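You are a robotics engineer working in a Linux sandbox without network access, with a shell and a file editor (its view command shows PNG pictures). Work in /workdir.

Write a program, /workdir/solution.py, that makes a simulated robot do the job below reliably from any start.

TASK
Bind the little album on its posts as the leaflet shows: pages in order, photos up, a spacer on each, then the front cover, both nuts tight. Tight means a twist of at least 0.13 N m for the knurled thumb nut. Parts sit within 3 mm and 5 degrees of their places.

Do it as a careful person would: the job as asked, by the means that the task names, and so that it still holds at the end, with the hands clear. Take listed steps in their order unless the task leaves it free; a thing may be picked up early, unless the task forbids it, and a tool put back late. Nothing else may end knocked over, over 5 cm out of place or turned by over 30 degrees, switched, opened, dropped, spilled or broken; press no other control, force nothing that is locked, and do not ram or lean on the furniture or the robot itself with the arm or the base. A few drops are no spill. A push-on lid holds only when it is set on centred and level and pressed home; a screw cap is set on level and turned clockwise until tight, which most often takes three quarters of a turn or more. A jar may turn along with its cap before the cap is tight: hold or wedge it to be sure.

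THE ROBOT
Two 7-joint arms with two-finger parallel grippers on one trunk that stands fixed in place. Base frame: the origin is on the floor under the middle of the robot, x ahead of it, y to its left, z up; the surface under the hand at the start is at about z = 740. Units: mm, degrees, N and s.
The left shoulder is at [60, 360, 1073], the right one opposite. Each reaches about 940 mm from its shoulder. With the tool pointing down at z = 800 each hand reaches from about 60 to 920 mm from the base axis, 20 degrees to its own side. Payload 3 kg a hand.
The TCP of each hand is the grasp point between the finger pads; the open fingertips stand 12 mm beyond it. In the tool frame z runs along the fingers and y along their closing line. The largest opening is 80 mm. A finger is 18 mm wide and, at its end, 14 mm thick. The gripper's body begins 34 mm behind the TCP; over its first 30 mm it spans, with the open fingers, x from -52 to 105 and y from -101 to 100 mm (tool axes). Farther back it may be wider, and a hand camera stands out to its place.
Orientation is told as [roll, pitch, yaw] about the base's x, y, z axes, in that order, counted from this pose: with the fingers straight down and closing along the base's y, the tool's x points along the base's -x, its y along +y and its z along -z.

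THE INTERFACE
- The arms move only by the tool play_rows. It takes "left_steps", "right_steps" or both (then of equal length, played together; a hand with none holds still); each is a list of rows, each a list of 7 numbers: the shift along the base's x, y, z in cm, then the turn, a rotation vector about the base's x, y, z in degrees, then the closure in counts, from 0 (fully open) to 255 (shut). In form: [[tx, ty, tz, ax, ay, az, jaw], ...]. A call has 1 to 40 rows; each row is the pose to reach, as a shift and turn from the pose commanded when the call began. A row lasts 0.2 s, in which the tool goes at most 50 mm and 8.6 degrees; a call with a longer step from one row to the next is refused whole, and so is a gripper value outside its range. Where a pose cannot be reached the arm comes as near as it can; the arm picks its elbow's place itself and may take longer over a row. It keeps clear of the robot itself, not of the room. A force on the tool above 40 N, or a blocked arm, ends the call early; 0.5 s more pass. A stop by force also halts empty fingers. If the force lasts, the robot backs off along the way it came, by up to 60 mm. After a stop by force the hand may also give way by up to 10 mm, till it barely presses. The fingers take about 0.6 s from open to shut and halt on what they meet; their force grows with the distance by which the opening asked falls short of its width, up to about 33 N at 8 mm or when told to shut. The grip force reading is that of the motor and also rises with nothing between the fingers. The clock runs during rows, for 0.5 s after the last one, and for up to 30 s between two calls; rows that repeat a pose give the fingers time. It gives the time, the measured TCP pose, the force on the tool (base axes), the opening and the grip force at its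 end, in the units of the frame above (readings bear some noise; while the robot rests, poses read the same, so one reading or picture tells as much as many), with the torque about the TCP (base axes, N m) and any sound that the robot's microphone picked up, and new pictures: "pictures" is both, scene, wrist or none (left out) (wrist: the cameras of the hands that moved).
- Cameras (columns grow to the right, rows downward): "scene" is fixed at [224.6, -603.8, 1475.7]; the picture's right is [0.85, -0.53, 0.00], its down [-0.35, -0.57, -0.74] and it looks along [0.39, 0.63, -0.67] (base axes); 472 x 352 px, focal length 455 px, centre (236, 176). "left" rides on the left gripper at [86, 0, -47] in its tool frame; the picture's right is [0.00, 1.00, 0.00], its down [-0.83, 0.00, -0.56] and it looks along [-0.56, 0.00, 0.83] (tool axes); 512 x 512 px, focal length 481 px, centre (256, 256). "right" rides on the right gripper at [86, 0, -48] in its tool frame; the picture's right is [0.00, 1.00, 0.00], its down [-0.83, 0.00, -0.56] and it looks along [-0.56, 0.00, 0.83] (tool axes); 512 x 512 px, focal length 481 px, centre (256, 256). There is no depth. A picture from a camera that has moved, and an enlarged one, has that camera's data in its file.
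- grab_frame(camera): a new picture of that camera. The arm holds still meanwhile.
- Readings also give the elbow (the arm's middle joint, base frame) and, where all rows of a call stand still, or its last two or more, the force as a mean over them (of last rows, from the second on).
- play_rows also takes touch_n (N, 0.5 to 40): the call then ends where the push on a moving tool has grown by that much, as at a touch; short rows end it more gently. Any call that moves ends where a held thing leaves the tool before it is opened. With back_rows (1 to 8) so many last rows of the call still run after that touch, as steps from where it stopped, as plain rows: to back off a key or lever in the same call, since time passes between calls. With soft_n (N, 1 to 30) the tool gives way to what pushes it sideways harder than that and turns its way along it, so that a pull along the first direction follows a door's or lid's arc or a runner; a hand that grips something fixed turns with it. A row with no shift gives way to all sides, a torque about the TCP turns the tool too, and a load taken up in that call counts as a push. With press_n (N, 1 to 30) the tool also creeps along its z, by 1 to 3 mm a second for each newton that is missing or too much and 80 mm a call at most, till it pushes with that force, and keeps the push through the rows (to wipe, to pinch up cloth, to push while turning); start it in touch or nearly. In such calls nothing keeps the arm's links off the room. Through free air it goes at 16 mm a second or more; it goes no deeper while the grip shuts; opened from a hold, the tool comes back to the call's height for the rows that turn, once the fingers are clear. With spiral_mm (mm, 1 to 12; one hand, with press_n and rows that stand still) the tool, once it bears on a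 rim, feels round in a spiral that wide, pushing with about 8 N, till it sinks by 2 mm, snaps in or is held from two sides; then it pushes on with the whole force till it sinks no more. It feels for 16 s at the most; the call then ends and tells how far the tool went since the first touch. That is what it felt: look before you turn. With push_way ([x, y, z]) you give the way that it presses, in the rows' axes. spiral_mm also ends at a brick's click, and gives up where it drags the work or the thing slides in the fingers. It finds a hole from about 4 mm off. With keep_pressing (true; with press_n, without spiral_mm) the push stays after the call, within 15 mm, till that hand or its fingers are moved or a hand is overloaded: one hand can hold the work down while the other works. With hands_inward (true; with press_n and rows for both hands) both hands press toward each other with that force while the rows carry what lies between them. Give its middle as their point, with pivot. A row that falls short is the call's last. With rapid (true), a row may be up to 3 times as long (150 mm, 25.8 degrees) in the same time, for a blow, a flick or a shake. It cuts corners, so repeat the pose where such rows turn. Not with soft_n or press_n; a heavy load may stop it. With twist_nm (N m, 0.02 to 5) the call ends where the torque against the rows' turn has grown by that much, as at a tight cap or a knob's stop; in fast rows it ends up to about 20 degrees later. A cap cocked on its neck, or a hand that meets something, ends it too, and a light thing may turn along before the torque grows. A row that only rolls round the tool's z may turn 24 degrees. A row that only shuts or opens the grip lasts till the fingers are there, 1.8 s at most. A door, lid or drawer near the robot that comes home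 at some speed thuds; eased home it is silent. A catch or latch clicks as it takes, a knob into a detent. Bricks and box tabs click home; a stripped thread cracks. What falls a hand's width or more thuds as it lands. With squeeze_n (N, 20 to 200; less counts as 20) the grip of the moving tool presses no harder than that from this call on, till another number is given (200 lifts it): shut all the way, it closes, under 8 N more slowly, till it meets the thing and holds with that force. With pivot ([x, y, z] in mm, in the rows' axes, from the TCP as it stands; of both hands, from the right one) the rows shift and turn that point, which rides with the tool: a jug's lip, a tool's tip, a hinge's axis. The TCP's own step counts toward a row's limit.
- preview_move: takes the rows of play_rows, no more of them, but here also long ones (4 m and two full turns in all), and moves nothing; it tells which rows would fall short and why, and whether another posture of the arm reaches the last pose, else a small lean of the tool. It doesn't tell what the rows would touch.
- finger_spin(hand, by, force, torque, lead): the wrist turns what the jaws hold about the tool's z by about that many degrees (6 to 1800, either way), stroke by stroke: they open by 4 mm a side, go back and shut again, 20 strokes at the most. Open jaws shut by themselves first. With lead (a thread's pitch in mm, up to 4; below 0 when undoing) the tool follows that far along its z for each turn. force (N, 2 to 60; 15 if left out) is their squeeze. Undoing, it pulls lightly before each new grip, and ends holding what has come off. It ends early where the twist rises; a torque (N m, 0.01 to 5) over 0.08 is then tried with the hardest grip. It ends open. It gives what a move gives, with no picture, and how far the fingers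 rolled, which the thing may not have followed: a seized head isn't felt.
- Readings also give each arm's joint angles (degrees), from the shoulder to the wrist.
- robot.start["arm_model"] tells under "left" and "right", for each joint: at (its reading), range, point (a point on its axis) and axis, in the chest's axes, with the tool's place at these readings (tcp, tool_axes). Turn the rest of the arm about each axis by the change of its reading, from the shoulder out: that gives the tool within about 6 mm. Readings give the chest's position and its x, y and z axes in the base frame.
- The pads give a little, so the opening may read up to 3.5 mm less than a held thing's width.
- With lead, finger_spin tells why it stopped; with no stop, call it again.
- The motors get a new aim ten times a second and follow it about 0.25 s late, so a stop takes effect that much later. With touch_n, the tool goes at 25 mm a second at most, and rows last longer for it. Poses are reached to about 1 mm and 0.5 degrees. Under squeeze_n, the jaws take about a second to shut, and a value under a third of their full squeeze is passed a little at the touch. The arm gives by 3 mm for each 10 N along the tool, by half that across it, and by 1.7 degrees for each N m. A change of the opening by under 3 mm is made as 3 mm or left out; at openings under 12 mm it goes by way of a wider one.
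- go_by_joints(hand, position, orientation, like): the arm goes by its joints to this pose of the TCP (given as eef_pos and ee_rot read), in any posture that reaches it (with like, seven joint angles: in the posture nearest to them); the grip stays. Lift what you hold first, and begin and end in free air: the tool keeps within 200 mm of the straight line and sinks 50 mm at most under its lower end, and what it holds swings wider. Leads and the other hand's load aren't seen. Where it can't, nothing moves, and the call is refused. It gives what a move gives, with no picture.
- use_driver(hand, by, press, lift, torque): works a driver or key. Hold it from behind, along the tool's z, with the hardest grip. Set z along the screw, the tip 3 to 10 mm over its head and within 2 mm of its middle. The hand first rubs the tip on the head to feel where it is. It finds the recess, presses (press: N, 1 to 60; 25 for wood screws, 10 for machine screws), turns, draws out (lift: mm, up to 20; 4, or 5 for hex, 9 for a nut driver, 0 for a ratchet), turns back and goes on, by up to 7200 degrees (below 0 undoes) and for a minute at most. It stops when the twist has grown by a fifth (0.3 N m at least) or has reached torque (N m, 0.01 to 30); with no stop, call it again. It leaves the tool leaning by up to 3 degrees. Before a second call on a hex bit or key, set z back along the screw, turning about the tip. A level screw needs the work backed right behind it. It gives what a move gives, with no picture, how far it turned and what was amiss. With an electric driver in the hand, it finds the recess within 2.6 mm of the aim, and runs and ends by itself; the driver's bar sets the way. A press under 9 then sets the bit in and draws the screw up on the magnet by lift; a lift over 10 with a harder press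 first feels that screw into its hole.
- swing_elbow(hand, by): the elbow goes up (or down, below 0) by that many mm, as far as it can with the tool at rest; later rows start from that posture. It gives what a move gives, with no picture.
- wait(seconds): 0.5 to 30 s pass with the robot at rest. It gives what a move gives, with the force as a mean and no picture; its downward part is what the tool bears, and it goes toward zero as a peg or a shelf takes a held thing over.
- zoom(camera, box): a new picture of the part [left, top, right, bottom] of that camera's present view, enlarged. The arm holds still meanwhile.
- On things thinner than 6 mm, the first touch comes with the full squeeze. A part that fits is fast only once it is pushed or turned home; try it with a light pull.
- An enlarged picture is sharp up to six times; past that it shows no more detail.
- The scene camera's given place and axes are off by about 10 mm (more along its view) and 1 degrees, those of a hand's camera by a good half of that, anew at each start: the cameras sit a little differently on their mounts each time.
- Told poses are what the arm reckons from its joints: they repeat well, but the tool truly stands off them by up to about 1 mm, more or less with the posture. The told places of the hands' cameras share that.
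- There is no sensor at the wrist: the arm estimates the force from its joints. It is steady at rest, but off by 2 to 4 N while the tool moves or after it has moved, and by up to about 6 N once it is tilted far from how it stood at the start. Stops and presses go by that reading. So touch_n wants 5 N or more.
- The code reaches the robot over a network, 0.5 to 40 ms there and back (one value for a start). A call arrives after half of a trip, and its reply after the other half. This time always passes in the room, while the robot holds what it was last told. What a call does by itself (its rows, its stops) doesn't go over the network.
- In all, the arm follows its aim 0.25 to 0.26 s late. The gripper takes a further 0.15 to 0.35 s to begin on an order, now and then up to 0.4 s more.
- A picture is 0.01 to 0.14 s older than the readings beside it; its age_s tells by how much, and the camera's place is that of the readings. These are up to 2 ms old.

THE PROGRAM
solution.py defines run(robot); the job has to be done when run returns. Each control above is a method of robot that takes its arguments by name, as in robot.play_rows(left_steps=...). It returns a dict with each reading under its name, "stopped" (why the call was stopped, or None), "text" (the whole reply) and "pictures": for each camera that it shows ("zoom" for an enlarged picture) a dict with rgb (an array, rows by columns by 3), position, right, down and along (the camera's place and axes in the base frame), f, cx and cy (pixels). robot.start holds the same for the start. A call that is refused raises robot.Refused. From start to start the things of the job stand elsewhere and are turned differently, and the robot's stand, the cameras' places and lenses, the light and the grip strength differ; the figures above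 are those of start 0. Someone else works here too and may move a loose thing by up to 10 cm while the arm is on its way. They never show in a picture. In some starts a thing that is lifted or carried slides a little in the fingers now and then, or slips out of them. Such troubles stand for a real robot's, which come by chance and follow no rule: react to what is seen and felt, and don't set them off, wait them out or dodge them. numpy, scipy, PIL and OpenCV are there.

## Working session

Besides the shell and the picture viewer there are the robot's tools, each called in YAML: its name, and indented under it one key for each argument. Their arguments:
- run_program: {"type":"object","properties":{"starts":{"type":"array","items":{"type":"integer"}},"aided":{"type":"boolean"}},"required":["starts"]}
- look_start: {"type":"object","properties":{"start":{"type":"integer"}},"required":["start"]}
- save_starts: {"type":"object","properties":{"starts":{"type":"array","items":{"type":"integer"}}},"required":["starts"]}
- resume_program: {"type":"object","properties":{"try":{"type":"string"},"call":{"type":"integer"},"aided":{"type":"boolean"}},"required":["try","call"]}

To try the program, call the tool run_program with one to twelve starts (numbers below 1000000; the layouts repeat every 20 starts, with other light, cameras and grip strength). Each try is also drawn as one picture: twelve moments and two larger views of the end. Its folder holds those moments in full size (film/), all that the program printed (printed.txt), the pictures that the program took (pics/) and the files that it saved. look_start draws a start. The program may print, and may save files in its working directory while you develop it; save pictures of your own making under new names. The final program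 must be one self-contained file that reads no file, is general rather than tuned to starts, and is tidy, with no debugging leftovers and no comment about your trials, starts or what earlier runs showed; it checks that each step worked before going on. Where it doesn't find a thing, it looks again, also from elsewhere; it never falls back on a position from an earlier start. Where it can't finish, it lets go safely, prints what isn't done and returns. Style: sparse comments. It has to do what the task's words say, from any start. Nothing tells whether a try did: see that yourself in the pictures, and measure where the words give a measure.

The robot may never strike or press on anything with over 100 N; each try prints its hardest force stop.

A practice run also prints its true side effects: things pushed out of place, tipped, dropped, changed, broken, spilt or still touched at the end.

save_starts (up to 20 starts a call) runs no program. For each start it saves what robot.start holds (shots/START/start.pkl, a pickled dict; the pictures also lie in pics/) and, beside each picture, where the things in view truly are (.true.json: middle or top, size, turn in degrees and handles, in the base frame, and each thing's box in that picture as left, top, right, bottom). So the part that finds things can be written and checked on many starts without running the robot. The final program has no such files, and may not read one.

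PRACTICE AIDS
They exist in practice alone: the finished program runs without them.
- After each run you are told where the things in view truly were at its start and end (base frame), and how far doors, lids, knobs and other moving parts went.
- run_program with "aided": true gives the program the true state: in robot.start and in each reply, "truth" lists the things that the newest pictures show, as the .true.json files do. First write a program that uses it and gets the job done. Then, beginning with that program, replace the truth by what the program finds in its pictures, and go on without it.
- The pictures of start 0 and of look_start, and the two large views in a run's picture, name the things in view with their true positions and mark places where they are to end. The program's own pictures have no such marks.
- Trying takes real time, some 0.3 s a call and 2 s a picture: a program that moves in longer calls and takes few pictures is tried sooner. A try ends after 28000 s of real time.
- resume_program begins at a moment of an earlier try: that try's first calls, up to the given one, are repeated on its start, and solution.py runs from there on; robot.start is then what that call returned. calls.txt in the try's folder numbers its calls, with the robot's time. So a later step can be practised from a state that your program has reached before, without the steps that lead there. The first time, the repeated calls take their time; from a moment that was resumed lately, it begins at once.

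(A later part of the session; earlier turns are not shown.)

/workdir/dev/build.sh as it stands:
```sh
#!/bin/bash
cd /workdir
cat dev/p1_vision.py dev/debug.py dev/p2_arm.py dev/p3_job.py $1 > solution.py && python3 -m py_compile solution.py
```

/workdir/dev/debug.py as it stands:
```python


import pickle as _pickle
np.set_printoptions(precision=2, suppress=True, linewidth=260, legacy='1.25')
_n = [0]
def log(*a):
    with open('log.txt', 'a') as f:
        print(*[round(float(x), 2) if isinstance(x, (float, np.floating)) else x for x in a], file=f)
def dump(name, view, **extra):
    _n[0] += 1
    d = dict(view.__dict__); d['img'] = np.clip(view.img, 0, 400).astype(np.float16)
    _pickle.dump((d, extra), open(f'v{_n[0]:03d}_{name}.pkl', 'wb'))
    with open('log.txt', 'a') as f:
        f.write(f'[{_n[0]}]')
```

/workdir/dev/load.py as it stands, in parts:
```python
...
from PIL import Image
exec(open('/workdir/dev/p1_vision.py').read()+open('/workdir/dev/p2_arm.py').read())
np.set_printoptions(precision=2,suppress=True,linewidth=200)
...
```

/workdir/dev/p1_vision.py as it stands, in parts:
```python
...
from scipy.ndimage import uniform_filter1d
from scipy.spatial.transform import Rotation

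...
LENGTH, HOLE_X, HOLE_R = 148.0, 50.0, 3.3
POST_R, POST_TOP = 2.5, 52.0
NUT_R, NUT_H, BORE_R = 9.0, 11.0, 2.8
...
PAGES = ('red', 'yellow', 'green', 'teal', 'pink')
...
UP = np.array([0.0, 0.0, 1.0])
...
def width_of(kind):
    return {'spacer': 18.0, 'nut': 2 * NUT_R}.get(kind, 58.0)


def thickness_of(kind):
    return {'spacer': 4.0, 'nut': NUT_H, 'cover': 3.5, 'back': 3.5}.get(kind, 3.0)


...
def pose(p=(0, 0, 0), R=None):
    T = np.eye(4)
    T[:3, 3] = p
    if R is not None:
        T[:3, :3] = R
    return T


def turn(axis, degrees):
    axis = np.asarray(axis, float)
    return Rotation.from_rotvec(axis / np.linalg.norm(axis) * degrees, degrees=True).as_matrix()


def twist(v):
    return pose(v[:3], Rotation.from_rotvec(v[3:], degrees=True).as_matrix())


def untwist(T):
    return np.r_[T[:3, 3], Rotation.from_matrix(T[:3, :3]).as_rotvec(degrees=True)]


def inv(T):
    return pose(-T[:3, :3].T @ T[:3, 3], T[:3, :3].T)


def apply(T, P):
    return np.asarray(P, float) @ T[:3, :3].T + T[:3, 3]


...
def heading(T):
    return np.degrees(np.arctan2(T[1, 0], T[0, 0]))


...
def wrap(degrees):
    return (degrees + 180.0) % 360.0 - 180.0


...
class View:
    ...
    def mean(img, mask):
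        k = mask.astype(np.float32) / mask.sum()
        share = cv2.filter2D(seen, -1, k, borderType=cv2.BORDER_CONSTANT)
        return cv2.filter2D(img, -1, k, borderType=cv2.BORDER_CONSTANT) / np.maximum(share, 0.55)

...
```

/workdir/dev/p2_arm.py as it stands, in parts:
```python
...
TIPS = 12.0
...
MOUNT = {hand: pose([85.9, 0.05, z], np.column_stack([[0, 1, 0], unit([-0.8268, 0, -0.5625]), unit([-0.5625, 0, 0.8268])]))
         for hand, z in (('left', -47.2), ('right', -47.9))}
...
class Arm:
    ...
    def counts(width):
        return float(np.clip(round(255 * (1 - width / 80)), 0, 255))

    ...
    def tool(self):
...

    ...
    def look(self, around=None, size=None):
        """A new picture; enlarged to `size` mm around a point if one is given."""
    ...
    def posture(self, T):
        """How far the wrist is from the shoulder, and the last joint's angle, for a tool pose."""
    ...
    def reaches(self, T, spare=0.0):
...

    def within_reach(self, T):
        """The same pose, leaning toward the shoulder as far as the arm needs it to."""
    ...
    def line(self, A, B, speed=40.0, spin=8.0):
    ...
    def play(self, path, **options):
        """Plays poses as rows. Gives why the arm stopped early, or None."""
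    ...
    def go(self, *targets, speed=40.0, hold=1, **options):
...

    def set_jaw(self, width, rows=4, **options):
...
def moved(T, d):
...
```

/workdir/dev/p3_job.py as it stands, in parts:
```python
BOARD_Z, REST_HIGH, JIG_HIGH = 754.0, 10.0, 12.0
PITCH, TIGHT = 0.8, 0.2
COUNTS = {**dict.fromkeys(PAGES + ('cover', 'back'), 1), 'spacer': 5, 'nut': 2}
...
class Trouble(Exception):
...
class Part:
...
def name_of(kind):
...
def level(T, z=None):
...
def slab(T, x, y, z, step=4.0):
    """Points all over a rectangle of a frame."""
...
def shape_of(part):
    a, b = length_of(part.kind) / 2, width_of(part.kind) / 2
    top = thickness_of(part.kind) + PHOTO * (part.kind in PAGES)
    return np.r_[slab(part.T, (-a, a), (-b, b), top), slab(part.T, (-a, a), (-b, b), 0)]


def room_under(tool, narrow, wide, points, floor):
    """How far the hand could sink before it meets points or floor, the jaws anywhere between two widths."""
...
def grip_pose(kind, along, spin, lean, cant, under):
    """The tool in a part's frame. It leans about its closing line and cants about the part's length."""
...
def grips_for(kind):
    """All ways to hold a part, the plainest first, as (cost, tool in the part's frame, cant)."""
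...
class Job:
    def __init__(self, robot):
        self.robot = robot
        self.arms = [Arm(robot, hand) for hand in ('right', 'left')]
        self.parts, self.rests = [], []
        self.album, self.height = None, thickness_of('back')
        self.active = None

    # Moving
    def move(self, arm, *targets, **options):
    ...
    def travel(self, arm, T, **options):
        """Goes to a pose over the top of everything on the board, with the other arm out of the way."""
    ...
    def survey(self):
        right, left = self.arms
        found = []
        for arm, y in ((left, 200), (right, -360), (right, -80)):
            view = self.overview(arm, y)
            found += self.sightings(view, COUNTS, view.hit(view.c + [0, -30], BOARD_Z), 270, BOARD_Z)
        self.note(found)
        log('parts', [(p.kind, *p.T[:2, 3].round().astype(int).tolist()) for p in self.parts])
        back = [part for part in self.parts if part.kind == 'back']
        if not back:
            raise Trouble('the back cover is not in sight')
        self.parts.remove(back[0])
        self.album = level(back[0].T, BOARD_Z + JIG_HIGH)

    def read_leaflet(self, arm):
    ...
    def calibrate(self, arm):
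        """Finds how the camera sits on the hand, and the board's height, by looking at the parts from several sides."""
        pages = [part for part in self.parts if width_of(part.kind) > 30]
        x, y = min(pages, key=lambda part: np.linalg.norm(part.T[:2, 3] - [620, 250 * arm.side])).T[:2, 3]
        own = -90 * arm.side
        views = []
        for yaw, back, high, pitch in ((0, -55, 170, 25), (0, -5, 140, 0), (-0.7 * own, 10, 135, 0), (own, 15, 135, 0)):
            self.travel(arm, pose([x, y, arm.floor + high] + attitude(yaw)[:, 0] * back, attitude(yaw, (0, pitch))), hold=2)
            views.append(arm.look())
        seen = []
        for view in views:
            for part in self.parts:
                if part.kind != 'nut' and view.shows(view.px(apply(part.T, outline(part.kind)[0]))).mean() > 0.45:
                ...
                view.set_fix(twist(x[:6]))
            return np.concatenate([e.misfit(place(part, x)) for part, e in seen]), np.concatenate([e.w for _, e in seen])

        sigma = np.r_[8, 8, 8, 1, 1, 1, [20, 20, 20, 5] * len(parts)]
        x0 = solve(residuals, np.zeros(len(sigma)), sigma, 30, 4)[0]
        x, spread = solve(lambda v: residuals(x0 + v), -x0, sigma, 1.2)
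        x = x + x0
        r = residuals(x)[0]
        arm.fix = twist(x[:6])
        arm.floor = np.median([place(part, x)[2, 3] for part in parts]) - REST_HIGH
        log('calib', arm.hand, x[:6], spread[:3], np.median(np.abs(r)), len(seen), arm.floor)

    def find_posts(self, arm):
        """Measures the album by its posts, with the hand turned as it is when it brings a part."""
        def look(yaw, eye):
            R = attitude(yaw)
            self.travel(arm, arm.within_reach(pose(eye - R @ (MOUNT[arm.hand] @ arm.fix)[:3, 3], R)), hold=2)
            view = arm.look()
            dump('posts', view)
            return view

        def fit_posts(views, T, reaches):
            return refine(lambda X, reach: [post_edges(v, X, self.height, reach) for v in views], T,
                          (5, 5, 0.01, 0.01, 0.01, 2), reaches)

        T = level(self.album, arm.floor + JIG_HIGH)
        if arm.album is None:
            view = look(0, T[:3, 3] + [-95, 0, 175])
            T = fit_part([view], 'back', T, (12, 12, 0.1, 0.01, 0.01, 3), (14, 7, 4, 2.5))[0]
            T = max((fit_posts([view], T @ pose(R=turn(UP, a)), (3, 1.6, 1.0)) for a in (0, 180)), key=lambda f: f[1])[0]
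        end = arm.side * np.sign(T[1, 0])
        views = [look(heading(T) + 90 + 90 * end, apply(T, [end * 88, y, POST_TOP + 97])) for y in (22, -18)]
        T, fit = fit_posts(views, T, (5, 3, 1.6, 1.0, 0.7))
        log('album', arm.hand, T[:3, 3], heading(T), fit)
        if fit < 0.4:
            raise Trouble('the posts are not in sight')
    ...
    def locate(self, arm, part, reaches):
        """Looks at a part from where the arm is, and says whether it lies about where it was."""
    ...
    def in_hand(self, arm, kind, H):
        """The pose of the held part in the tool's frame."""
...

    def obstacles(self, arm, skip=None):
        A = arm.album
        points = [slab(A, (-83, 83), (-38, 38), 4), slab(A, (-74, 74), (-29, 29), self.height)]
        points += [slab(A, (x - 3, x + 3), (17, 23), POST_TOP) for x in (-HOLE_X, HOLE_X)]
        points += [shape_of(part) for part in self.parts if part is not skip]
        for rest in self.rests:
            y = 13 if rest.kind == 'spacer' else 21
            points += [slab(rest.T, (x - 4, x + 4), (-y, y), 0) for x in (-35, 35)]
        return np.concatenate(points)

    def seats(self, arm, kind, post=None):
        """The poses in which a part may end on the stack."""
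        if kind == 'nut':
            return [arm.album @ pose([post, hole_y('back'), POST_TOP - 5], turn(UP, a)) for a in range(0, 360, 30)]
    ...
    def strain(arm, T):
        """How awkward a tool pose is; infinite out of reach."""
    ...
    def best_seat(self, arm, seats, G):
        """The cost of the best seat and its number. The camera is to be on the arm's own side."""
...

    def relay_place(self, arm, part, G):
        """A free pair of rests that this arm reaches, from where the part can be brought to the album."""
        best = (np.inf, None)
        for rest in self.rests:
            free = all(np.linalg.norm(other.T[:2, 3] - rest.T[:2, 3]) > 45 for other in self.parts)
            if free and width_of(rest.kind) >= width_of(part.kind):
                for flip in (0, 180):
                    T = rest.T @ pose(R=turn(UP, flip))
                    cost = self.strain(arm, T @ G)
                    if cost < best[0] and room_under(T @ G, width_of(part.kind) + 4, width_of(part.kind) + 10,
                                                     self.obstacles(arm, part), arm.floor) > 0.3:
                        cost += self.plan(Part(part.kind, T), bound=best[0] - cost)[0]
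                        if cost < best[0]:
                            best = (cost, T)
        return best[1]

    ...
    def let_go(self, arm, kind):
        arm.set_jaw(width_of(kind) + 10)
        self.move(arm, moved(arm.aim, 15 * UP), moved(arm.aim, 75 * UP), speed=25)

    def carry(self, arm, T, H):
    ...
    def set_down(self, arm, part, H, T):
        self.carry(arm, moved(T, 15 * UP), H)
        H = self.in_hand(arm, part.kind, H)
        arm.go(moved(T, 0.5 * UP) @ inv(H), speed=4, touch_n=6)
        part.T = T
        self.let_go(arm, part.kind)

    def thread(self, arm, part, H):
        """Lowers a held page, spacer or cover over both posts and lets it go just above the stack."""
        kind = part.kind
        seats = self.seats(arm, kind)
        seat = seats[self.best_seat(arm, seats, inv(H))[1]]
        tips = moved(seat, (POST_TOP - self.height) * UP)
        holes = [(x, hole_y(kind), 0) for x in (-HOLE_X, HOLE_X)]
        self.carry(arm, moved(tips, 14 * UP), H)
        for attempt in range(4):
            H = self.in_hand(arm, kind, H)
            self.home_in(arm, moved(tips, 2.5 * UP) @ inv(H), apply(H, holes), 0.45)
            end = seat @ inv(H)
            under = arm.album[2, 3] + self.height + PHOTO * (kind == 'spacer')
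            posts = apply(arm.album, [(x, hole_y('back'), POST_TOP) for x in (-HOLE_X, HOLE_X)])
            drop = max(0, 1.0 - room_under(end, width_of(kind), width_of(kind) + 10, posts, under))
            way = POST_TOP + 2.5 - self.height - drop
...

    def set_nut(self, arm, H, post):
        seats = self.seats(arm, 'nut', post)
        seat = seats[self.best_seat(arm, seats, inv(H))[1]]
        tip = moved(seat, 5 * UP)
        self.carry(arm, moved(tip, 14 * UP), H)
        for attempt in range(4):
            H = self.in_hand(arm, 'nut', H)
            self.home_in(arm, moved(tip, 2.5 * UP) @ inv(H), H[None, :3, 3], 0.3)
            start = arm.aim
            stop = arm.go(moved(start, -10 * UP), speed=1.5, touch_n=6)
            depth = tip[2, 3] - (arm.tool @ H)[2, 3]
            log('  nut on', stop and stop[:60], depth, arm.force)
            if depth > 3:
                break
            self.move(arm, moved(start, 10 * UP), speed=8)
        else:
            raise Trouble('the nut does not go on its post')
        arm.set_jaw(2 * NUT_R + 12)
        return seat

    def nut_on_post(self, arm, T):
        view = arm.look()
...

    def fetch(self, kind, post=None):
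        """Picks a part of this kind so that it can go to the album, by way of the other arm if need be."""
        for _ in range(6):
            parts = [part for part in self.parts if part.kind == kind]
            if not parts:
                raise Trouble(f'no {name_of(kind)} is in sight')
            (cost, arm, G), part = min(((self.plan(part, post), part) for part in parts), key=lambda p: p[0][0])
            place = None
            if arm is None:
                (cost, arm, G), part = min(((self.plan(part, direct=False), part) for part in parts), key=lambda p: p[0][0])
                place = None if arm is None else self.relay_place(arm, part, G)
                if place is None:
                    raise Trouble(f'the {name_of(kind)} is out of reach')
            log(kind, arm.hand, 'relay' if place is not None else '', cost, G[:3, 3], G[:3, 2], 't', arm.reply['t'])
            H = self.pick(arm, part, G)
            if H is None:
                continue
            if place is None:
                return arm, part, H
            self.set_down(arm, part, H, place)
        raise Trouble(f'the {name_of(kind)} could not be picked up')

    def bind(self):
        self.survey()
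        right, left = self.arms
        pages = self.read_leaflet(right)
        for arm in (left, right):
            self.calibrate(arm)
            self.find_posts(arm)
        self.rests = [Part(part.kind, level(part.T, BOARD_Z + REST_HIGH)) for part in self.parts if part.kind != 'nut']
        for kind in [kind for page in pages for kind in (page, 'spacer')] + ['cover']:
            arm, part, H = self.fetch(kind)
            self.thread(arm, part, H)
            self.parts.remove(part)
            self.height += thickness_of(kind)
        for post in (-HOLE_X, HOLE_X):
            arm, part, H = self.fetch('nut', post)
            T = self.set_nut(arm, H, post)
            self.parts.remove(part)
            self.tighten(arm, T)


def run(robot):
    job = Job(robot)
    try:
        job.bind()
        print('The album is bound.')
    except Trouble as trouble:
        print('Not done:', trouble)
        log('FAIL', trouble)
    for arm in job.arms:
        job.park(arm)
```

```bash
cd /workdir && cp dev/p3_job.py dev/p3_old.py && python3 - <<'E'
import re
s=open('dev/p3_job.py').read()

def sub(a,b,cnt=1):
    global s
    assert s.count(a)>=1,a
    s=s.replace(a,b,cnt)
def replace_method(name,new):
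    global s
    m=re.search(r'    def %s\(.*?(?=\n    def |\n    @|\n    # |\n\ndef )'%name,s,re.S)
    assert m,name
    s=s[:m.start()]+new.strip('\n')+'\n'+s[m.end():]

sub("PITCH, TIGHT = 0.8, 0.2","PITCH, TIGHT = 0.8, 0.13\nEASY = 6.0")
sub("        self.active = None\n","        self.active, self.held = None, None\n")

sub('''        arm.fix = twist(x[:6])
        arm.floor = np.median([place(part, x)[2, 3] for part in parts]) - REST_HIGH
        log('calib', arm.hand, x[:6], spread[:3], np.median(np.abs(r)), len(seen), arm.floor)
''','''        arm.fix = twist(x[:6])
        arm.floor = np.median([place(part, x)[2, 3] for part in parts]) - REST_HIGH
        log('calib', arm.hand, x[:6], spread[:3], np.median(np.abs(r)), len(seen), arm.floor)
        self.feel_board(arm, page)

    def feel_board(self, arm, page):
        """Feels the board with the fingertips beside a page, and corrects the camera's height by that."""
        arm.jaw = arm.counts(80)
        if not self.locate(arm, page, (12, 7, 4, 2.5, 1.6, 1.0)):
            return
        flip = 90 - 90 * np.sign(arm.side * page.T[1, 0]) * -1
        T = level(page.T, arm.floor) @ grip_pose(page.kind, 0, flip, 0, 0, 0)
        if not arm.reaches(T) or room_under(T, 80, 80, self.obstacles(arm, page), arm.floor - 8) < 6:
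            return
        felt = []
        for _ in range(4):
            self.move(arm, moved(T, 18 * UP), moved(T, 5 * UP), speed=10)
            if arm.go(moved(T, -7 * UP), speed=1, touch_n=6):
                felt.append(arm.tool[2, 3] - TIPS - 0.4 - arm.floor)
            if len(felt) > 1 and abs(felt[-1] - felt[-2]) < 0.6:
                error = np.mean(felt[-2:])
                arm.fix = pose(-error * MOUNT[arm.hand][2, :3]) @ arm.fix
                arm.floor += error
                break
        log('  felt', np.array(felt), arm.floor)
        self.move(arm, moved(T, 30 * UP), speed=10)
''')
sub('''        x, y = min(pages, key=lambda part: np.linalg.norm(part.T[:2, 3] - [620, 250 * arm.side])).T[:2, 3]
''','''        page = min(pages, key=lambda part: np.linalg.norm(part.T[:2, 3] - [620, 250 * arm.side]))
        x, y = page.T[:2, 3]
''')
sub("flip = 90 - 90 * np.sign(arm.side * page.T[1, 0]) * -1","flip = 180 * (arm.side * page.T[1, 0] > 0)")

replace_method('obstacles','''
    def obstacles(self, arm, skip=None):
        """Points on the album, the loose parts, their rests and the space where the leaflet stands."""
        A = level(self.album, arm.floor + JIG_HIGH)
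        points = [slab(A, (-83, 83), (-38, 38), 4), slab(A, (-74, 74), (-29, 29), self.height)]
        points += [slab(A, (x - 3, x + 3), (17, 23), POST_TOP) for x in (-HOLE_X, HOLE_X)]
        points += [shape_of(part) for part in self.parts if part is not skip]
        for rest in self.rests:
            y = 13 if rest.kind == 'spacer' else 21
            points += [slab(level(rest.T, arm.floor), (x - 4, x + 4), (-y, y), REST_HIGH) for x in (-35, 35)]
        points += [slab(pose(A[:3, 3] + [165, 0, 0], turn([0, 1, 0], -63)), (-10, 280), (-270, 270), 0, 12)]
        return np.concatenate(points)
''')

replace_method('relay_place','''
    def relay(self, part, bound):
        """The best (cost, arm, grip, place) that brings a part to free rests, from where it can go to the album."""
        best = (bound, None, None, None)
        size = width_of(part.kind)
        rests = [rest for rest in self.rests if rest.sure and width_of(rest.kind) >= size and
                 all(np.linalg.norm(shape_of(other) - rest.T[:3, 3], axis=1).min() > 30 for other in self.parts)]
        for arm in self.arms:
            taking, _, G = self.plan(part, bound=best[0] - 3, direct=False, arms=[arm])
            points = self.obstacles(arm, part)
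            for rest in rests if G is not None else ():
                for flip in (0, 180):
                    T = level(rest.T, arm.floor + REST_HIGH) @ pose(R=turn(UP, flip))
                    cost = 3 + taking + self.strain(arm, T @ G) + 0.003 * np.linalg.norm(T[:3, 3] - part.T[:3, 3])
                    if cost < best[0] and room_under(T @ G, size + 4, size + 10, points, arm.floor) > 0.3:
                        cost += self.plan(Part(part.kind, T), bound=best[0] - cost, skip=part)[0]
                        if cost < best[0] - 1e-6:
                            best = (cost, arm, G, T)
        return best

    def straddle(self, part):
        """An arm and a pose, in the part's frame, from which the farther finger can draw the end of a far part in."""
        size = width_of(part.kind)
        arm = min(self.arms, key=lambda arm: np.linalg.norm(arm.shoulder - part.T[:3, 3]))
        points = self.obstacles(arm, part)
        for skew in (0, 10, -10, 15, -15, 20, -20):
            span = size / np.cos(np.radians(skew)) + 18 * abs(np.tan(np.radians(skew)))
            for _, G in grips_for(part.kind):
                if abs(G[2, 1]) < 0.05 and (abs(G[0, 3]) > 40 or part.kind == 'nut'):
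                    T = part.T @ pose(G[:3, 3], turn(UP, skew) @ G[:3, :3])
                    way = T[:3, 1] * np.sign(T[:3, 1] @ (arm.shoulder - T[:3, 3]))
                    T = moved(T, (38 - span / 2) * way)
                    if arm.reaches(T) and room_under(T, size + 4, 80, points, arm.floor) > 0.5:
                        return arm, inv(part.T) @ T
        return None, None
''')
replace_method('plan','''
    def plan(self, part, post=None, bound=np.inf, direct=True, arms=None, skip=None):
        """The best (cost, arm, grip) that takes a part, and if direct also brings it to the album."""
        best = (bound, None, None)
        size = width_of(part.kind)
        for arm in arms or self.arms:
            points = self.obstacles(arm, skip or part)
            points = points[np.linalg.norm(points - part.T[:3, 3], axis=1) < 230]
            seats = self.seats(arm, part.kind, post)
            for cost, G in grips_for(part.kind):
                if cost >= best[0]:
                    break
                cost += self.strain(arm, part.T @ G)
                if cost < best[0] and direct:
                    cost += self.best_seat(arm, seats, G)[0]
                if cost < best[0] and room_under(part.T @ G, size + 4, size + 12, points, arm.floor) > 0.5:
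                    best = (cost, arm, G)
        return best
''')

replace_method('pick','''
    def approach(self, arm, part, G, opening):
        """Brings the open fingers down around a part. Stays above it, and says so, if it lies otherwise than planned."""
        name, planned = name_of(part.kind), part.T
        arm.jaw = arm.counts(opening)
        self.travel(arm, arm.within_reach(moved(part.T @ G, 100 * UP + 6 * (part.T @ G)[:3, 0])))
        if not self.locate(arm, part, (12, 7, 4, 2.5, 1.6, 1.0)):
            raise Trouble(f'the {name} is not where it was')
        if not arm.reaches(part.T @ G, -3) or np.abs(untwist(inv(planned) @ part.T)).max() > 4:
            return False
        self.move(arm, moved(part.T @ G, 20 * UP))
        if not self.locate(arm, part, (5, 2.5, 1.6, 1.0, 0.7)):
            raise Trouble(f'the {name} is not where it was')
        if arm.go(part.T @ G, speed=6, touch_n=8) and arm.tool[2, 3] > (part.T @ G)[2, 3] + 2.5:
            raise Trouble(f'the fingers met something beside the {name}')
        return True

    def draw_in(self, arm, part):
        way = arm.aim[:3, 1] * [1, 1, 0] * np.sign(arm.aim[:3, 1] @ (arm.shoulder - arm.aim[:3, 3]))
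        arm.go(moved(arm.aim, 14 * way), speed=3, touch_n=10)
        arm.set_jaw(width_of(part.kind) + 6)
        arm.set_jaw(80)
        self.move(arm, moved(arm.aim, 15 * UP), arm.within_reach(moved(arm.aim, 100 * UP)), speed=20)
        if not self.locate(arm, part, (24, 16, 9, 5, 2.5, 1.6, 1.0)):
            raise Trouble(f'the {name_of(part.kind)} is not where it was drawn to')

    def pick(self, arm, part):
        """Shuts the fingers on a part and lifts it. Gives its pose in the tool's frame."""
        arm.set_jaw(0, 5)
        self.held = part, arm.aim
        H = self.in_hand(arm, part.kind, inv(arm.tool) @ part.T)
        self.move(arm, moved(arm.aim, 12 * UP), speed=6, hold=0)
        return H
''')
sub('''        arm.set_jaw(width_of(kind) + 10)
''','''        arm.set_jaw(width_of(kind) + 10)
        self.held = None
''')
replace_method('carry','''
    def carry(self, arm, part, T, H):
        """Brings a held part to a pose, as low over the board as the things on it allow."""
        points, shape, size = self.obstacles(arm, part), shape_of(Part(part.kind, H)), width_of(part.kind)
        path = [arm.aim] + arm.line(arm.aim, T @ inv(H), 14, 7)
        need = []
        for X in path:
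            P = apply(X, shape)
            near = cKDTree(P[:, :2]).query(points[:, :2], distance_upper_bound=16)[0] < np.inf
            need.append(max(points[near, 2].max(initial=arm.floor + REST_HIGH) + 12 - P[:, 2].min(),
                            6 - room_under(X, size, size, points, arm.floor), 0))
        i = np.arange(len(path))
        lifts = (np.array(need) - 12 * np.abs(i[:, None] - i)).max(1)
        if lifts.max() > 130:
            lifts = np.minimum(lifts, 130)
        path = [moved(X, lift * UP) for X, lift in zip(path, lifts)]
        stop = arm.play(arm.line(arm.aim, path[0], 14) + path[1:] + arm.line(path[-1], T @ inv(H), 14) + [T @ inv(H)])
        if stop:
            raise Trouble(f'the {arm.hand} arm stopped: {stop[:110]}')
''')
s=s.replace("self.carry(arm, moved(T, 15 * UP), H)","self.carry(arm, part, moved(T, 15 * UP), H)").replace("self.carry(arm, moved(tips, 14 * UP), H)","self.carry(arm, part, moved(tips, 14 * UP), H)").replace("self.carry(arm, moved(tip, 14 * UP), H)","self.carry(arm, part, moved(tip, 14 * UP), H)").replace("def set_nut(self, arm, H, post)","def set_nut(self, arm, part, H, post)")
sub('''        arm.set_jaw(2 * NUT_R + 12)
        return seat
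''','''        arm.set_jaw(2 * NUT_R + 12)
        self.held = None
        return seat
''')
replace_method('tighten','''
    def strokes_for(self, arm, T):
        """The longest stroke round a nut that the arm reaches with little lean: its middle, the lean and its half."""
        own = -90 * arm.side
        for lean, half in ((0, 60), (0, 45), (3, 45), (6, 45), (9, 40), (12, 40), (15, 30), (18, 30)):
            for yaw in sorted(range(-180, 180, 10), key=lambda yaw: abs(wrap(yaw - own * 0.3))):
                for signed in (lean, -lean):
                    G = grip_pose('nut', 0, yaw, signed, 0, -3.5)
                    if all(arm.reaches(pose(T[:3, 3], turn(UP, a)) @ G, 3) for a in np.linspace(-half, half, 7)):
                        return G, half
        raise Trouble('the nut cannot be turned from here')

    def stroke(self, arm, T, G, half, jaw=0, feel=False):
        """One clockwise stroke. Feeling, it goes in small steps and gives the twist at each."""
        def arc(a, b, step):
            return [pose(T[:3, 3], turn(UP, x)) @ G for x in np.linspace(a, b, int(abs(a - b) / step) + 2)]

        arm.jaw = arm.counts(2 * NUT_R + 12)
        stop = arm.play(arc(-half, half, 8) + arc(half, half, 8)) or arm.set_jaw(jaw, 3, squeeze_n=SQUEEZE)
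        if jaw == 0 and abs(arm.width + 1.5 - 2 * NUT_R) > 3:
            raise Trouble('the nut is not in the fingers')
        twists = []
        for rows in [[X] for X in arc(half, -half, 5)[1:]] if feel else [arc(half, -half, 8)[1:] + arc(-half, -half, 8)]:
            stop = stop or arm.play(rows)
            twists.append(arm.reply[arm.hand + '_torque'][2])
        force = arm.force
        stop = stop or arm.set_jaw(2 * NUT_R + 12, 2)
        log('    stroke', jaw, np.mean(twists), np.std(twists), force, stop)
        if stop:
            raise Trouble(f'the {arm.hand} arm stopped: {stop[:110]}')
        return np.array(twists)

    def tighten(self, arm, T):
        """Runs a nut down, and turns on till the twist, a mean over many readings, is well past tight."""
        T = self.nut_on_post(arm, T)
        G, half = self.strokes_for(arm, T)
        log('  strokes', half, G[:3, 0], G[:3, 2], arm.posture(pose(T[:3, 3]) @ G))
        advance = PITCH * half / 180
        self.move(arm, moved(arm.aim, 25 * UP), pose(T[:3, 3] + 25 * UP, turn(UP, -half)) @ G)
        self.move(arm, moved(arm.aim, -25 * UP), speed=6)
        for _ in range(6):
            T = self.nut_on_post(arm, T)
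            gap = T[2, 3] - arm.album[2, 3] - self.height
            if gap < 1.6:
                break
            for _ in range(int(min(gap - 1.0, 2.5) / advance) + 1):
                self.stroke(arm, T, G, half)
                T = moved(T, -advance * UP)
        idle = np.concatenate([self.stroke(arm, T, G, half, jaw=2 * NUT_R + 12, feel=True) for _ in range(2)])
        twists = []
        for _ in range(int(5 / advance)):
            felt = self.stroke(arm, T, G, half, feel=True) - idle.mean()
            twists = twists + [felt] if felt.mean() > 0.1 else []
            if len(twists) > 2:
                felt = np.concatenate(twists[1:])
                log('  twist', felt.mean(), felt.std(), len(felt))
                if felt.mean() - 2 * np.hypot(felt.std() / len(felt) ** 0.5, idle.std() / len(idle) ** 0.5) > TIGHT:
                    break
                if len(twists) > 5 and felt.mean() > TIGHT:
                    break
        else:
            raise Trouble('the nut does not get tight')
        T = self.nut_on_post(arm, T)
        self.let_go(arm, 'nut')
''')
sub("PITCH, TIGHT = 0.8, 0.13","PITCH, TIGHT, SQUEEZE = 0.8, 0.13, 30")
replace_method('fetch','''
    def fetch(self, kind, post=None):
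        """Picks a part of this kind so that it can go to the album, after drawing it in or handing it on if need be."""
        drawn = 0
        for _ in range(10):
            parts = [part for part in self.parts if part.kind == kind]
            if not parts:
                raise Trouble(f'no {name_of(kind)} is in sight')
            best = (np.inf, None, None, None, None)
            for part in parts:
                best = min(best, (*self.plan(part, post, min(best[0], 16)), None, part), key=lambda b: b[0] if b[1] else np.inf)
            for part in parts if best[0] > EASY and kind != 'nut' else ():
                best = min(best, (*self.relay(part, min(best[0], 16)), part), key=lambda b: b[0] if b[1] else np.inf)
            cost, arm, G, place, part = best
            if cost > 2 * EASY and drawn < 2:
                part = part or min(parts, key=lambda part: part.T[0, 3])
                drawer, S = self.straddle(part)
                if drawer:
                    log(kind, drawer.hand, 'draw in', cost, S[:3, 3], S[:3, 2], S[:3, 1])
                    if self.approach(drawer, part, S, 80):
                        self.draw_in(drawer, part)
                        drawn += 1
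                    continue
            if arm is None:
                raise Trouble(f'the {name_of(kind)} is out of reach')
            log(kind, arm.hand, 'relay %s' % place[:2, 3] if place is not None else '', cost, G[:3, 3], G[:3, 2], 't', arm.reply['t'])
            if self.approach(arm, part, G, width_of(kind) + 12):
                H = self.pick(arm, part)
                if place is None:
                    return arm, part, H
                self.set_down(arm, part, H, place)
        raise Trouble(f'the {name_of(kind)} could not be picked up')
''')
sub("T = self.set_nut(arm, H, post)","T = self.set_nut(arm, part, H, post)")
sub('''        self.rests = [Part(part.kind, level(part.T, BOARD_Z + REST_HIGH)) for part in self.parts if part.kind != 'nut']
''','')
sub('''        right, left = self.arms
        pages = self.read_leaflet(right)
''','''        self.rests = [Part(part.kind, level(part.T, BOARD_Z + REST_HIGH)) for part in self.parts if part.kind != 'nut']
        right, left = self.arms
        pages = self.read_leaflet(right)
''')
sub('''        log('FAIL', trouble)
''','''        log('FAIL', trouble)
        postmortem(job)
''')
open('dev/p3_job.py','w').write(s)
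v=open('dev/p1_vision.py').read()
v=v.replace("from scipy.spatial.transform","from scipy.spatial import cKDTree\nfrom scipy.spatial.transform")
open('dev/p1_vision.py','w').write(v)
E
cat >> dev/debug.py <<'E'
def postmortem(job):
    arm = job.active
    log('  at', arm.tool[:3, 3], arm.width, arm.reply['t'], arm.reply['text'][:400].replace('\n', ' '))
    dump('fail', arm.look())
    try:
        job.move(arm, arm.within_reach(moved(arm.aim, 120 * UP)))
    except Trouble:
        pass
    r = job.robot.grab_frame(camera=arm.hand)
    for t in r.get('truth', []):
        log('   truth', t['name'], t.get('centre'), t.get('yaw'), t.get('tilt'))
E
cat > dev/plan_test.py <<'E'
import sys, json, pickle, glob, time
exec(open('/workdir/dev/p1_vision.py').read()+open('/workdir/dev/p2_arm.py').read()+open('/workdir/dev/p3_job.py').read())
np.set_printoptions(precision=2,suppress=True,linewidth=200,legacy='1.25')
LAY=[(645,30),(745,-170),(595,-70),(545,-70),(695,-170),(695,-70),(745,-20),(745,-70),(695,-70),(545,-120),(645,-120),(695,-20),(645,-170),(595,-20),(695,30),(695,-20),(545,-70),(645,-20),(545,-70),(545,30)]
last=[None]
def log(*a): last[0]=a
class R:
    class Refused(Exception): pass
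def make(k):
    r=R(); r.start=pickle.load(open(f'/workdir/shots/{k}/start.pkl','rb'))
    job=Job(r); b=LAY[k%20]
    off={'red':[(0,-210)],'teal':[(-110,-210)],'cover':[(110,-210)],'yellow':[(-110,210)],'pink':[(0,210)],'green':[(110,210)],'spacer':[(-130,0),(60,325),(60,380),(60,-325),(60,-380)],'nut':[(-65,35),(-65,-35)]}
    for kind,ps in off.items():
        for p in ps:
            job.parts.append(Part(kind,pose([b[0]+p[0],b[1]+p[1],754 if kind=='nut' else 764],turn(UP,0 if abs(p[1])>300 else -90))))
    job.album=pose([b[0]+40,b[1],766],turn(UP,-90))
    for a in job.arms: a.album=job.album
    job.rests=[Part(p.kind,p.T) for p in job.parts if p.kind!='nut']
    for r in job.rests: r.sure=True
    def approach(arm,part,G,o):
        if last[0][3]>3 or last[0][2]: print('  ',part.T[:2,3],*[round(x,1) if isinstance(x,float) else x for x in last[0]])
        job.S=G; return True
    def draw_in(arm,part):
        s=np.sign(job.S[0,3]); piv=pose([-35*s,0,0])
        part.T=min((part.T@piv@pose(R=turn(UP,a))@inv(piv) for a in (11,-11)),key=lambda T:T[0,3])
    def set_down(arm,part,H,T): part.T=T
    job.approach=approach; job.draw_in=draw_in; job.pick=lambda arm,part:None; job.set_down=set_down
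    return job,b
if __name__=='__main__':
  for k in map(int,sys.argv[1:]):
    job,b=make(k); print('layout',k,b); t=time.time()
    for kind,post in [(x,None) for p in PAGES for x in (p,'spacer')]+[('cover',None),('nut',-50),('nut',50)]:
        arm,part,H=job.fetch(kind,post)
        job.parts.remove(part); job.height+=thickness_of(kind)*(kind!='nut')
        if kind=='nut':
            G,half=job.strokes_for(arm,job.seats(arm,'nut',post)[0]); print('   nut',arm.hand,half,G[:3,0],G[:3,2])
    print('   time',round(time.time()-t))
E
python3 dev/plan_test.py 1 4 6 7 12 5 11 14 19 9
```

```text
layout 1 (745, -170)
   [855.  40.] green left draw in inf [-60.29  -5.7    8.89] [ 0.41  0.15 -0.9 ] [ 0.26 -0.97 -0.04]
   [848.32  39.36] green left draw in 12.3 [-45.18  -6.86   5.78] [ 0.3   0.05 -0.95] [-0.17  0.98  0.  ]Traceback (most recent call last):
  File "/workdir/dev/plan_test.py", line 33, in <module>
    arm,part,H=job.fetch(kind,post)
               ~~~~~~~~~^^^^^^^^^^^
  File "<string>", line 1235, in fetch
Trouble: the green page is out of reach
```

```bash
cd /workdir && cat > /tmp/a.py <<'E'
exec(open('/workdir/dev/plan_test.py').read().split("if __name__")[0])
job,b=make(1); arm=job.arms[1]
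for k in ('red','yellow'): job.parts.remove([p for p in job.parts if p.kind==k][0])
part=[p for p in job.parts if p.kind=='green'][0]
job.S=pose([-50,0,0])
for i in range(3):
    print(i,part.T[:3,3],heading(part.T))
    pts=job.obstacles(arm,part); n=0
    for cost,G in grips_for('green'):
        if arm.reaches(part.T@G):
            r=room_under(part.T@G,62,70,pts,754); r2=room_under(part.T@G,62,70,pts[:-1200],754)
            if n<8 or r>.5: print(round(cost,1),G[:3,3],G[:3,2],G[0,0],round(r,1),round(r2,1))
            n+=1
            if r>.5: break
    print(job.relay(part,16)[0])
    job.draw_in(arm,part)
E
python3 /tmp/a.py
```

```text
0 [855.  40. 764.] -89.99999999999999
16
1 [848.32  39.36 764.  ] -79.0
4.9 [-59.1    0.     3.75] [ 0.44 -0.   -0.9 ] 0.898794046299167 -2.7 -2.7
5.2 [-58.77  -0.1    3.88] [ 0.31  0.04 -0.95] 0.9510565162951536 -2.8 -2.8
5.5 [-46.97   0.     5.54] [ 0.44 -0.   -0.9 ] 0.898794046299167 -1.5 -1.5
5.7 [-46.1   -0.1    3.74] [ 0.44  0.04 -0.9 ] 0.898794046299167 -5.9 -5.9
5.9 [-59.97   0.     5.54] [ 0.44 -0.   -0.9 ] 0.898794046299167 -0.7 -0.7
6.0 [-45.77  -0.21   3.87] [ 0.31  0.08 -0.95] 0.9510565162951539 -5.4 -5.4
6.1 [-59.1   -0.1    3.74] [ 0.44  0.04 -0.9 ] 0.898794046299167 -5.7 -5.7
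6.2 [-59.39  -0.19   5.78] [ 0.31  0.04 -0.95] 0.9510565162951536 -0.8 -0.8
7.0 [-47.85   0.     7.34] [ 0.44 -0.   -0.9 ] 0.898794046299167 0.5 0.5
12.284501023461713
2 [841.89  37.45 764.  ] -68.0
3.6 [-16.1    0.     3.75] [ 0.44  0.   -0.9 ] -0.898794046299167 -18.4 -18.4
3.8 [-30.77   0.     3.88] [ 0.31  0.   -0.95] -0.9510565162951536 -9.0 -9.0
4.4 [-1.1  -0.1   3.74] [ 0.44  0.04 -0.9 ] -0.898794046299167 -23.7 -23.7
4.5 [-46.1    0.     3.75] [ 0.44 -0.   -0.9 ] 0.898794046299167 -19.6 -19.6
4.6 [-16.97   0.     5.54] [ 0.44  0.   -0.9 ] -0.898794046299167 -16.4 -16.4
4.7 [-31.1    0.     3.75] [ 0.44  0.   -0.9 ] -0.898794046299167 -18.5 -18.5
4.8 [-45.52   0.     3.95] [ 0.21  0.   -0.98] -0.9781476007338056 -17.3 -17.3
4.8 [-16.1   -0.1    3.74] [ 0.44  0.04 -0.9 ] -0.898794046299167 -20.0 -20.0
16
```

```bash
cd /workdir && python3 - <<'E'
s=open('dev/p3_job.py').read()
def sub(a,b,cnt=1):
    global s
    assert s.count(a)>=1,a
    s=s.replace(a,b,cnt)
sub('''    top = thickness_of(part.kind) + PHOTO * (part.kind in PAGES)
    return np.r_[slab(part.T, (-a, a), (-b, b), top), slab(part.T, (-a, a), (-b, b), 0)]
''','''    top = thickness_of(part.kind)
    photos = [slab(part.T, (-70, 70), (-26, 7), top + PHOTO)] if part.kind in PAGES else []
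    return np.concatenate([slab(part.T, (-a, a), (-b, b), z) for z in (0, top)] + photos)
''')
sub("if cost > 2 * EASY and drawn < 2:","if cost > 2 * EASY and drawn < 1 + 2 * (arm is None):")
sub("min(best[0], 16)","min(best[0], 20)",2)
open('dev/p3_job.py','w').write(s)
E
python3 /tmp/a.py | head -12; python3 dev/plan_test.py 1 4 6 7 12 5 11 14 19 9
```

```text
0 [855.  40. 764.] -89.99999999999999
16
1 [848.32  39.36 764.  ] -79.0
4.9 [-59.1    0.     3.75] [ 0.44 -0.   -0.9 ] 0.898794046299167 -1.0 -1.0
5.2 [-58.77  -0.1    3.88] [ 0.31  0.04 -0.95] 0.9510565162951536 -2.4 -2.4
5.5 [-46.97   0.     5.54] [ 0.44 -0.   -0.9 ] 0.898794046299167 -1.5 -1.5
5.7 [-46.1   -0.1    3.74] [ 0.44  0.04 -0.9 ] 0.898794046299167 -3.1 -3.1
5.9 [-59.97   0.     5.54] [ 0.44 -0.   -0.9 ] 0.898794046299167 0.8 0.8
11.116807071921787
2 [841.89  37.45 764.  ] -68.0
3.6 [-16.1    0.     3.75] [ 0.44  0.   -0.9 ] -0.898794046299167 -18.4 -18.4
3.8 [-30.77   0.     3.88] [ 0.31  0.   -0.95] -0.9510565162951536 -9.0 -9.0
layout 1 (745, -170)
   [855.  40.] green left draw in inf [-60.52  -7.19   8.83] [ 0.42  0.11 -0.9 ] [ 0.17 -0.98 -0.04]
   [848.32  39.36] green left relay [635.  40.] 11.1 [-59.97   0.     5.54] [ 0.44 -0.   -0.9 ] t 0.0
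   [805. 155.] spacer left relay [635.  40.] 5.4 [0. 0. 4.] [ 0.  0. -1.] t 0.0
   [805. 210.] spacer left relay [635.  40.] 5.4 [0. 0. 4.] [ 0.  0. -1.] t 0.0
   [ 855. -380.] cover right  3.5 [ 0.   -0.19  6.  ] [ 0.    0.04 -1.  ] t 0.0
   nut right 60 [-0.87 -0.5   0.  ] [ 0.  0. -1.]
   nut right 60 [-0.87 -0.5   0.  ] [ 0.  0. -1.]
   time 14
layout 4 (695, -170)
   [805.  40.] green left  9.7 [-59.39   0.     5.78] [ 0.31  0.   -0.95] t 0.0
   [755. 155.] spacer left relay [585.  40.] 5.2 [0. 0. 4.] [ 0.  0. -1.] t 0.0
   [755. 210.] spacer left relay [695.  40.] 5.2 [0. 0. 4.] [ 0.  0. -1.] t 0.0
   nut right 60 [-0.87 -0.5   0.  ] [ 0.  0. -1.]
   nut right 60 [-0.87 -0.5   0.  ] [ 0.  0. -1.]
   time 6
layout 6 (745, -20)
   [ 805. -345.] spacer right  4.7 [-18.24   0.     5.8 ] [ 0.31  0.   -0.95] t 0.0
   [ 805. -400.] spacer right  4.7 [-18.24   0.     5.8 ] [ 0.31  0.   -0.95] t 0.0
   [855. 190.] green left  7.4 [-0.68 -0.56  7.94] [ 0.1   0.09 -0.99] t 0.0
   [615. -20.] spacer right  5.0 [ 0.83 -0.17  5.91] [-0.21  0.04 -0.98] t 0.0
   [805. 305.] spacer left  7.9 [-18.25  -0.51   7.85] [ 0.21  0.09 -0.97] t 0.0
   [745. 190.] pink left  3.8 [-30.26   0.     3.99] [ 0.1   0.   -0.99] t 0.0
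   [805. 360.] spacer left  7.9 [-18.25  -0.51   7.85] [ 0.21  0.09 -0.97] t 0.0
   [ 855. -230.] cover right  4.8 [15.44 -0.18  5.97] [-0.1   0.04 -0.99] t 0.0
   nut left 40 [-0.86  0.49 -0.16] [ 0.14 -0.08 -0.99]
   nut right 45 [-0.86 -0.5  -0.05] [ 0.05  0.03 -1.  ]
   time 16
layout 7 (745, -70)
   [855. 140.] green left  11.4 [-31.77  -0.72   9.78] [ 0.21  0.09 -0.97] t 0.0
   [805. 255.] spacer left relay [635. 140.] 6.3 [0. 0. 4.] [ 0.  0. -1.] t 0.0
   [745. 140.] pink left  7.9 [-46.39   0.     5.78] [ 0.31  0.   -0.95] t 0.0
   [805. 310.] spacer left relay [635. 140.] 6.5 [0. 0. 4.] [ 0.  0. -1.] t 0.0
   [ 855. -280.] cover right  3.6 [ 0.   -0.19  6.  ] [ 0.    0.04 -1.  ] t 0.0
   nut right 40 [-0.85 -0.49 -0.21] [ 0.18  0.1  -0.98]
   nut right 60 [-0.87 -0.5   0.  ] [ 0.  0. -1.]
   time 12
layout 12 (645, -170)
   [705. 155.] spacer right  3.7 [-54.   0.   4.] [ 0.  0. -1.] t 0.0
   [705. 210.] spacer left  5.1 [-18.24   0.     5.8 ] [ 0.31  0.   -0.95] t 0.0
   nut right 60 [-0.87 -0.5   0.  ] [ 0.  0. -1.]
   nut right 60 [-0.87 -0.5   0.  ] [ 0.  0. -1.]
   time 2
layout 5 (695, -70)
   [755. 255.] spacer left  4.0 [-17.83   0.     5.91] [ 0.21  0.   -0.98] t 0.0
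   [755. 310.] spacer left  3.7 [-0.83  0.    5.91] [ 0.21  0.   -0.98] t 0.0
   nut right 60 [-0.87 -0.5   0.  ] [ 0.  0. -1.]
   nut right 60 [-0.87 -0.5   0.  ] [ 0.  0. -1.]
   time 3
layout 11 (695, -20)
   nut left 60 [-0.87  0.5   0.  ] [ 0.  0. -1.]
   nut right 60 [-0.87 -0.5   0.  ] [ 0.  0. -1.]
   time 2
layout 14 (695, 30)
   nut left 60 [-0.87  0.5   0.  ] [ 0.  0. -1.]
   nut right 60 [-0.87 -0.5   0.  ] [ 0.  0. -1.]
   time 2
layout 19 (545, 30)
   nut left 60 [-0.87  0.5   0.  ] [ 0.  0. -1.]
   nut left 60 [-0.87  0.5   0.  ] [ 0.  0. -1.]
   time 1
layout 9 (545, -120)
   nut right 60 [-0.87 -0.5   0.  ] [ 0.  0. -1.]
   nut right 60 [-0.87 -0.5   0.  ] [ 0.  0. -1.]
   time 1
```

```bash
cd /workdir && dev/build.sh
```

```text
(no output)
```

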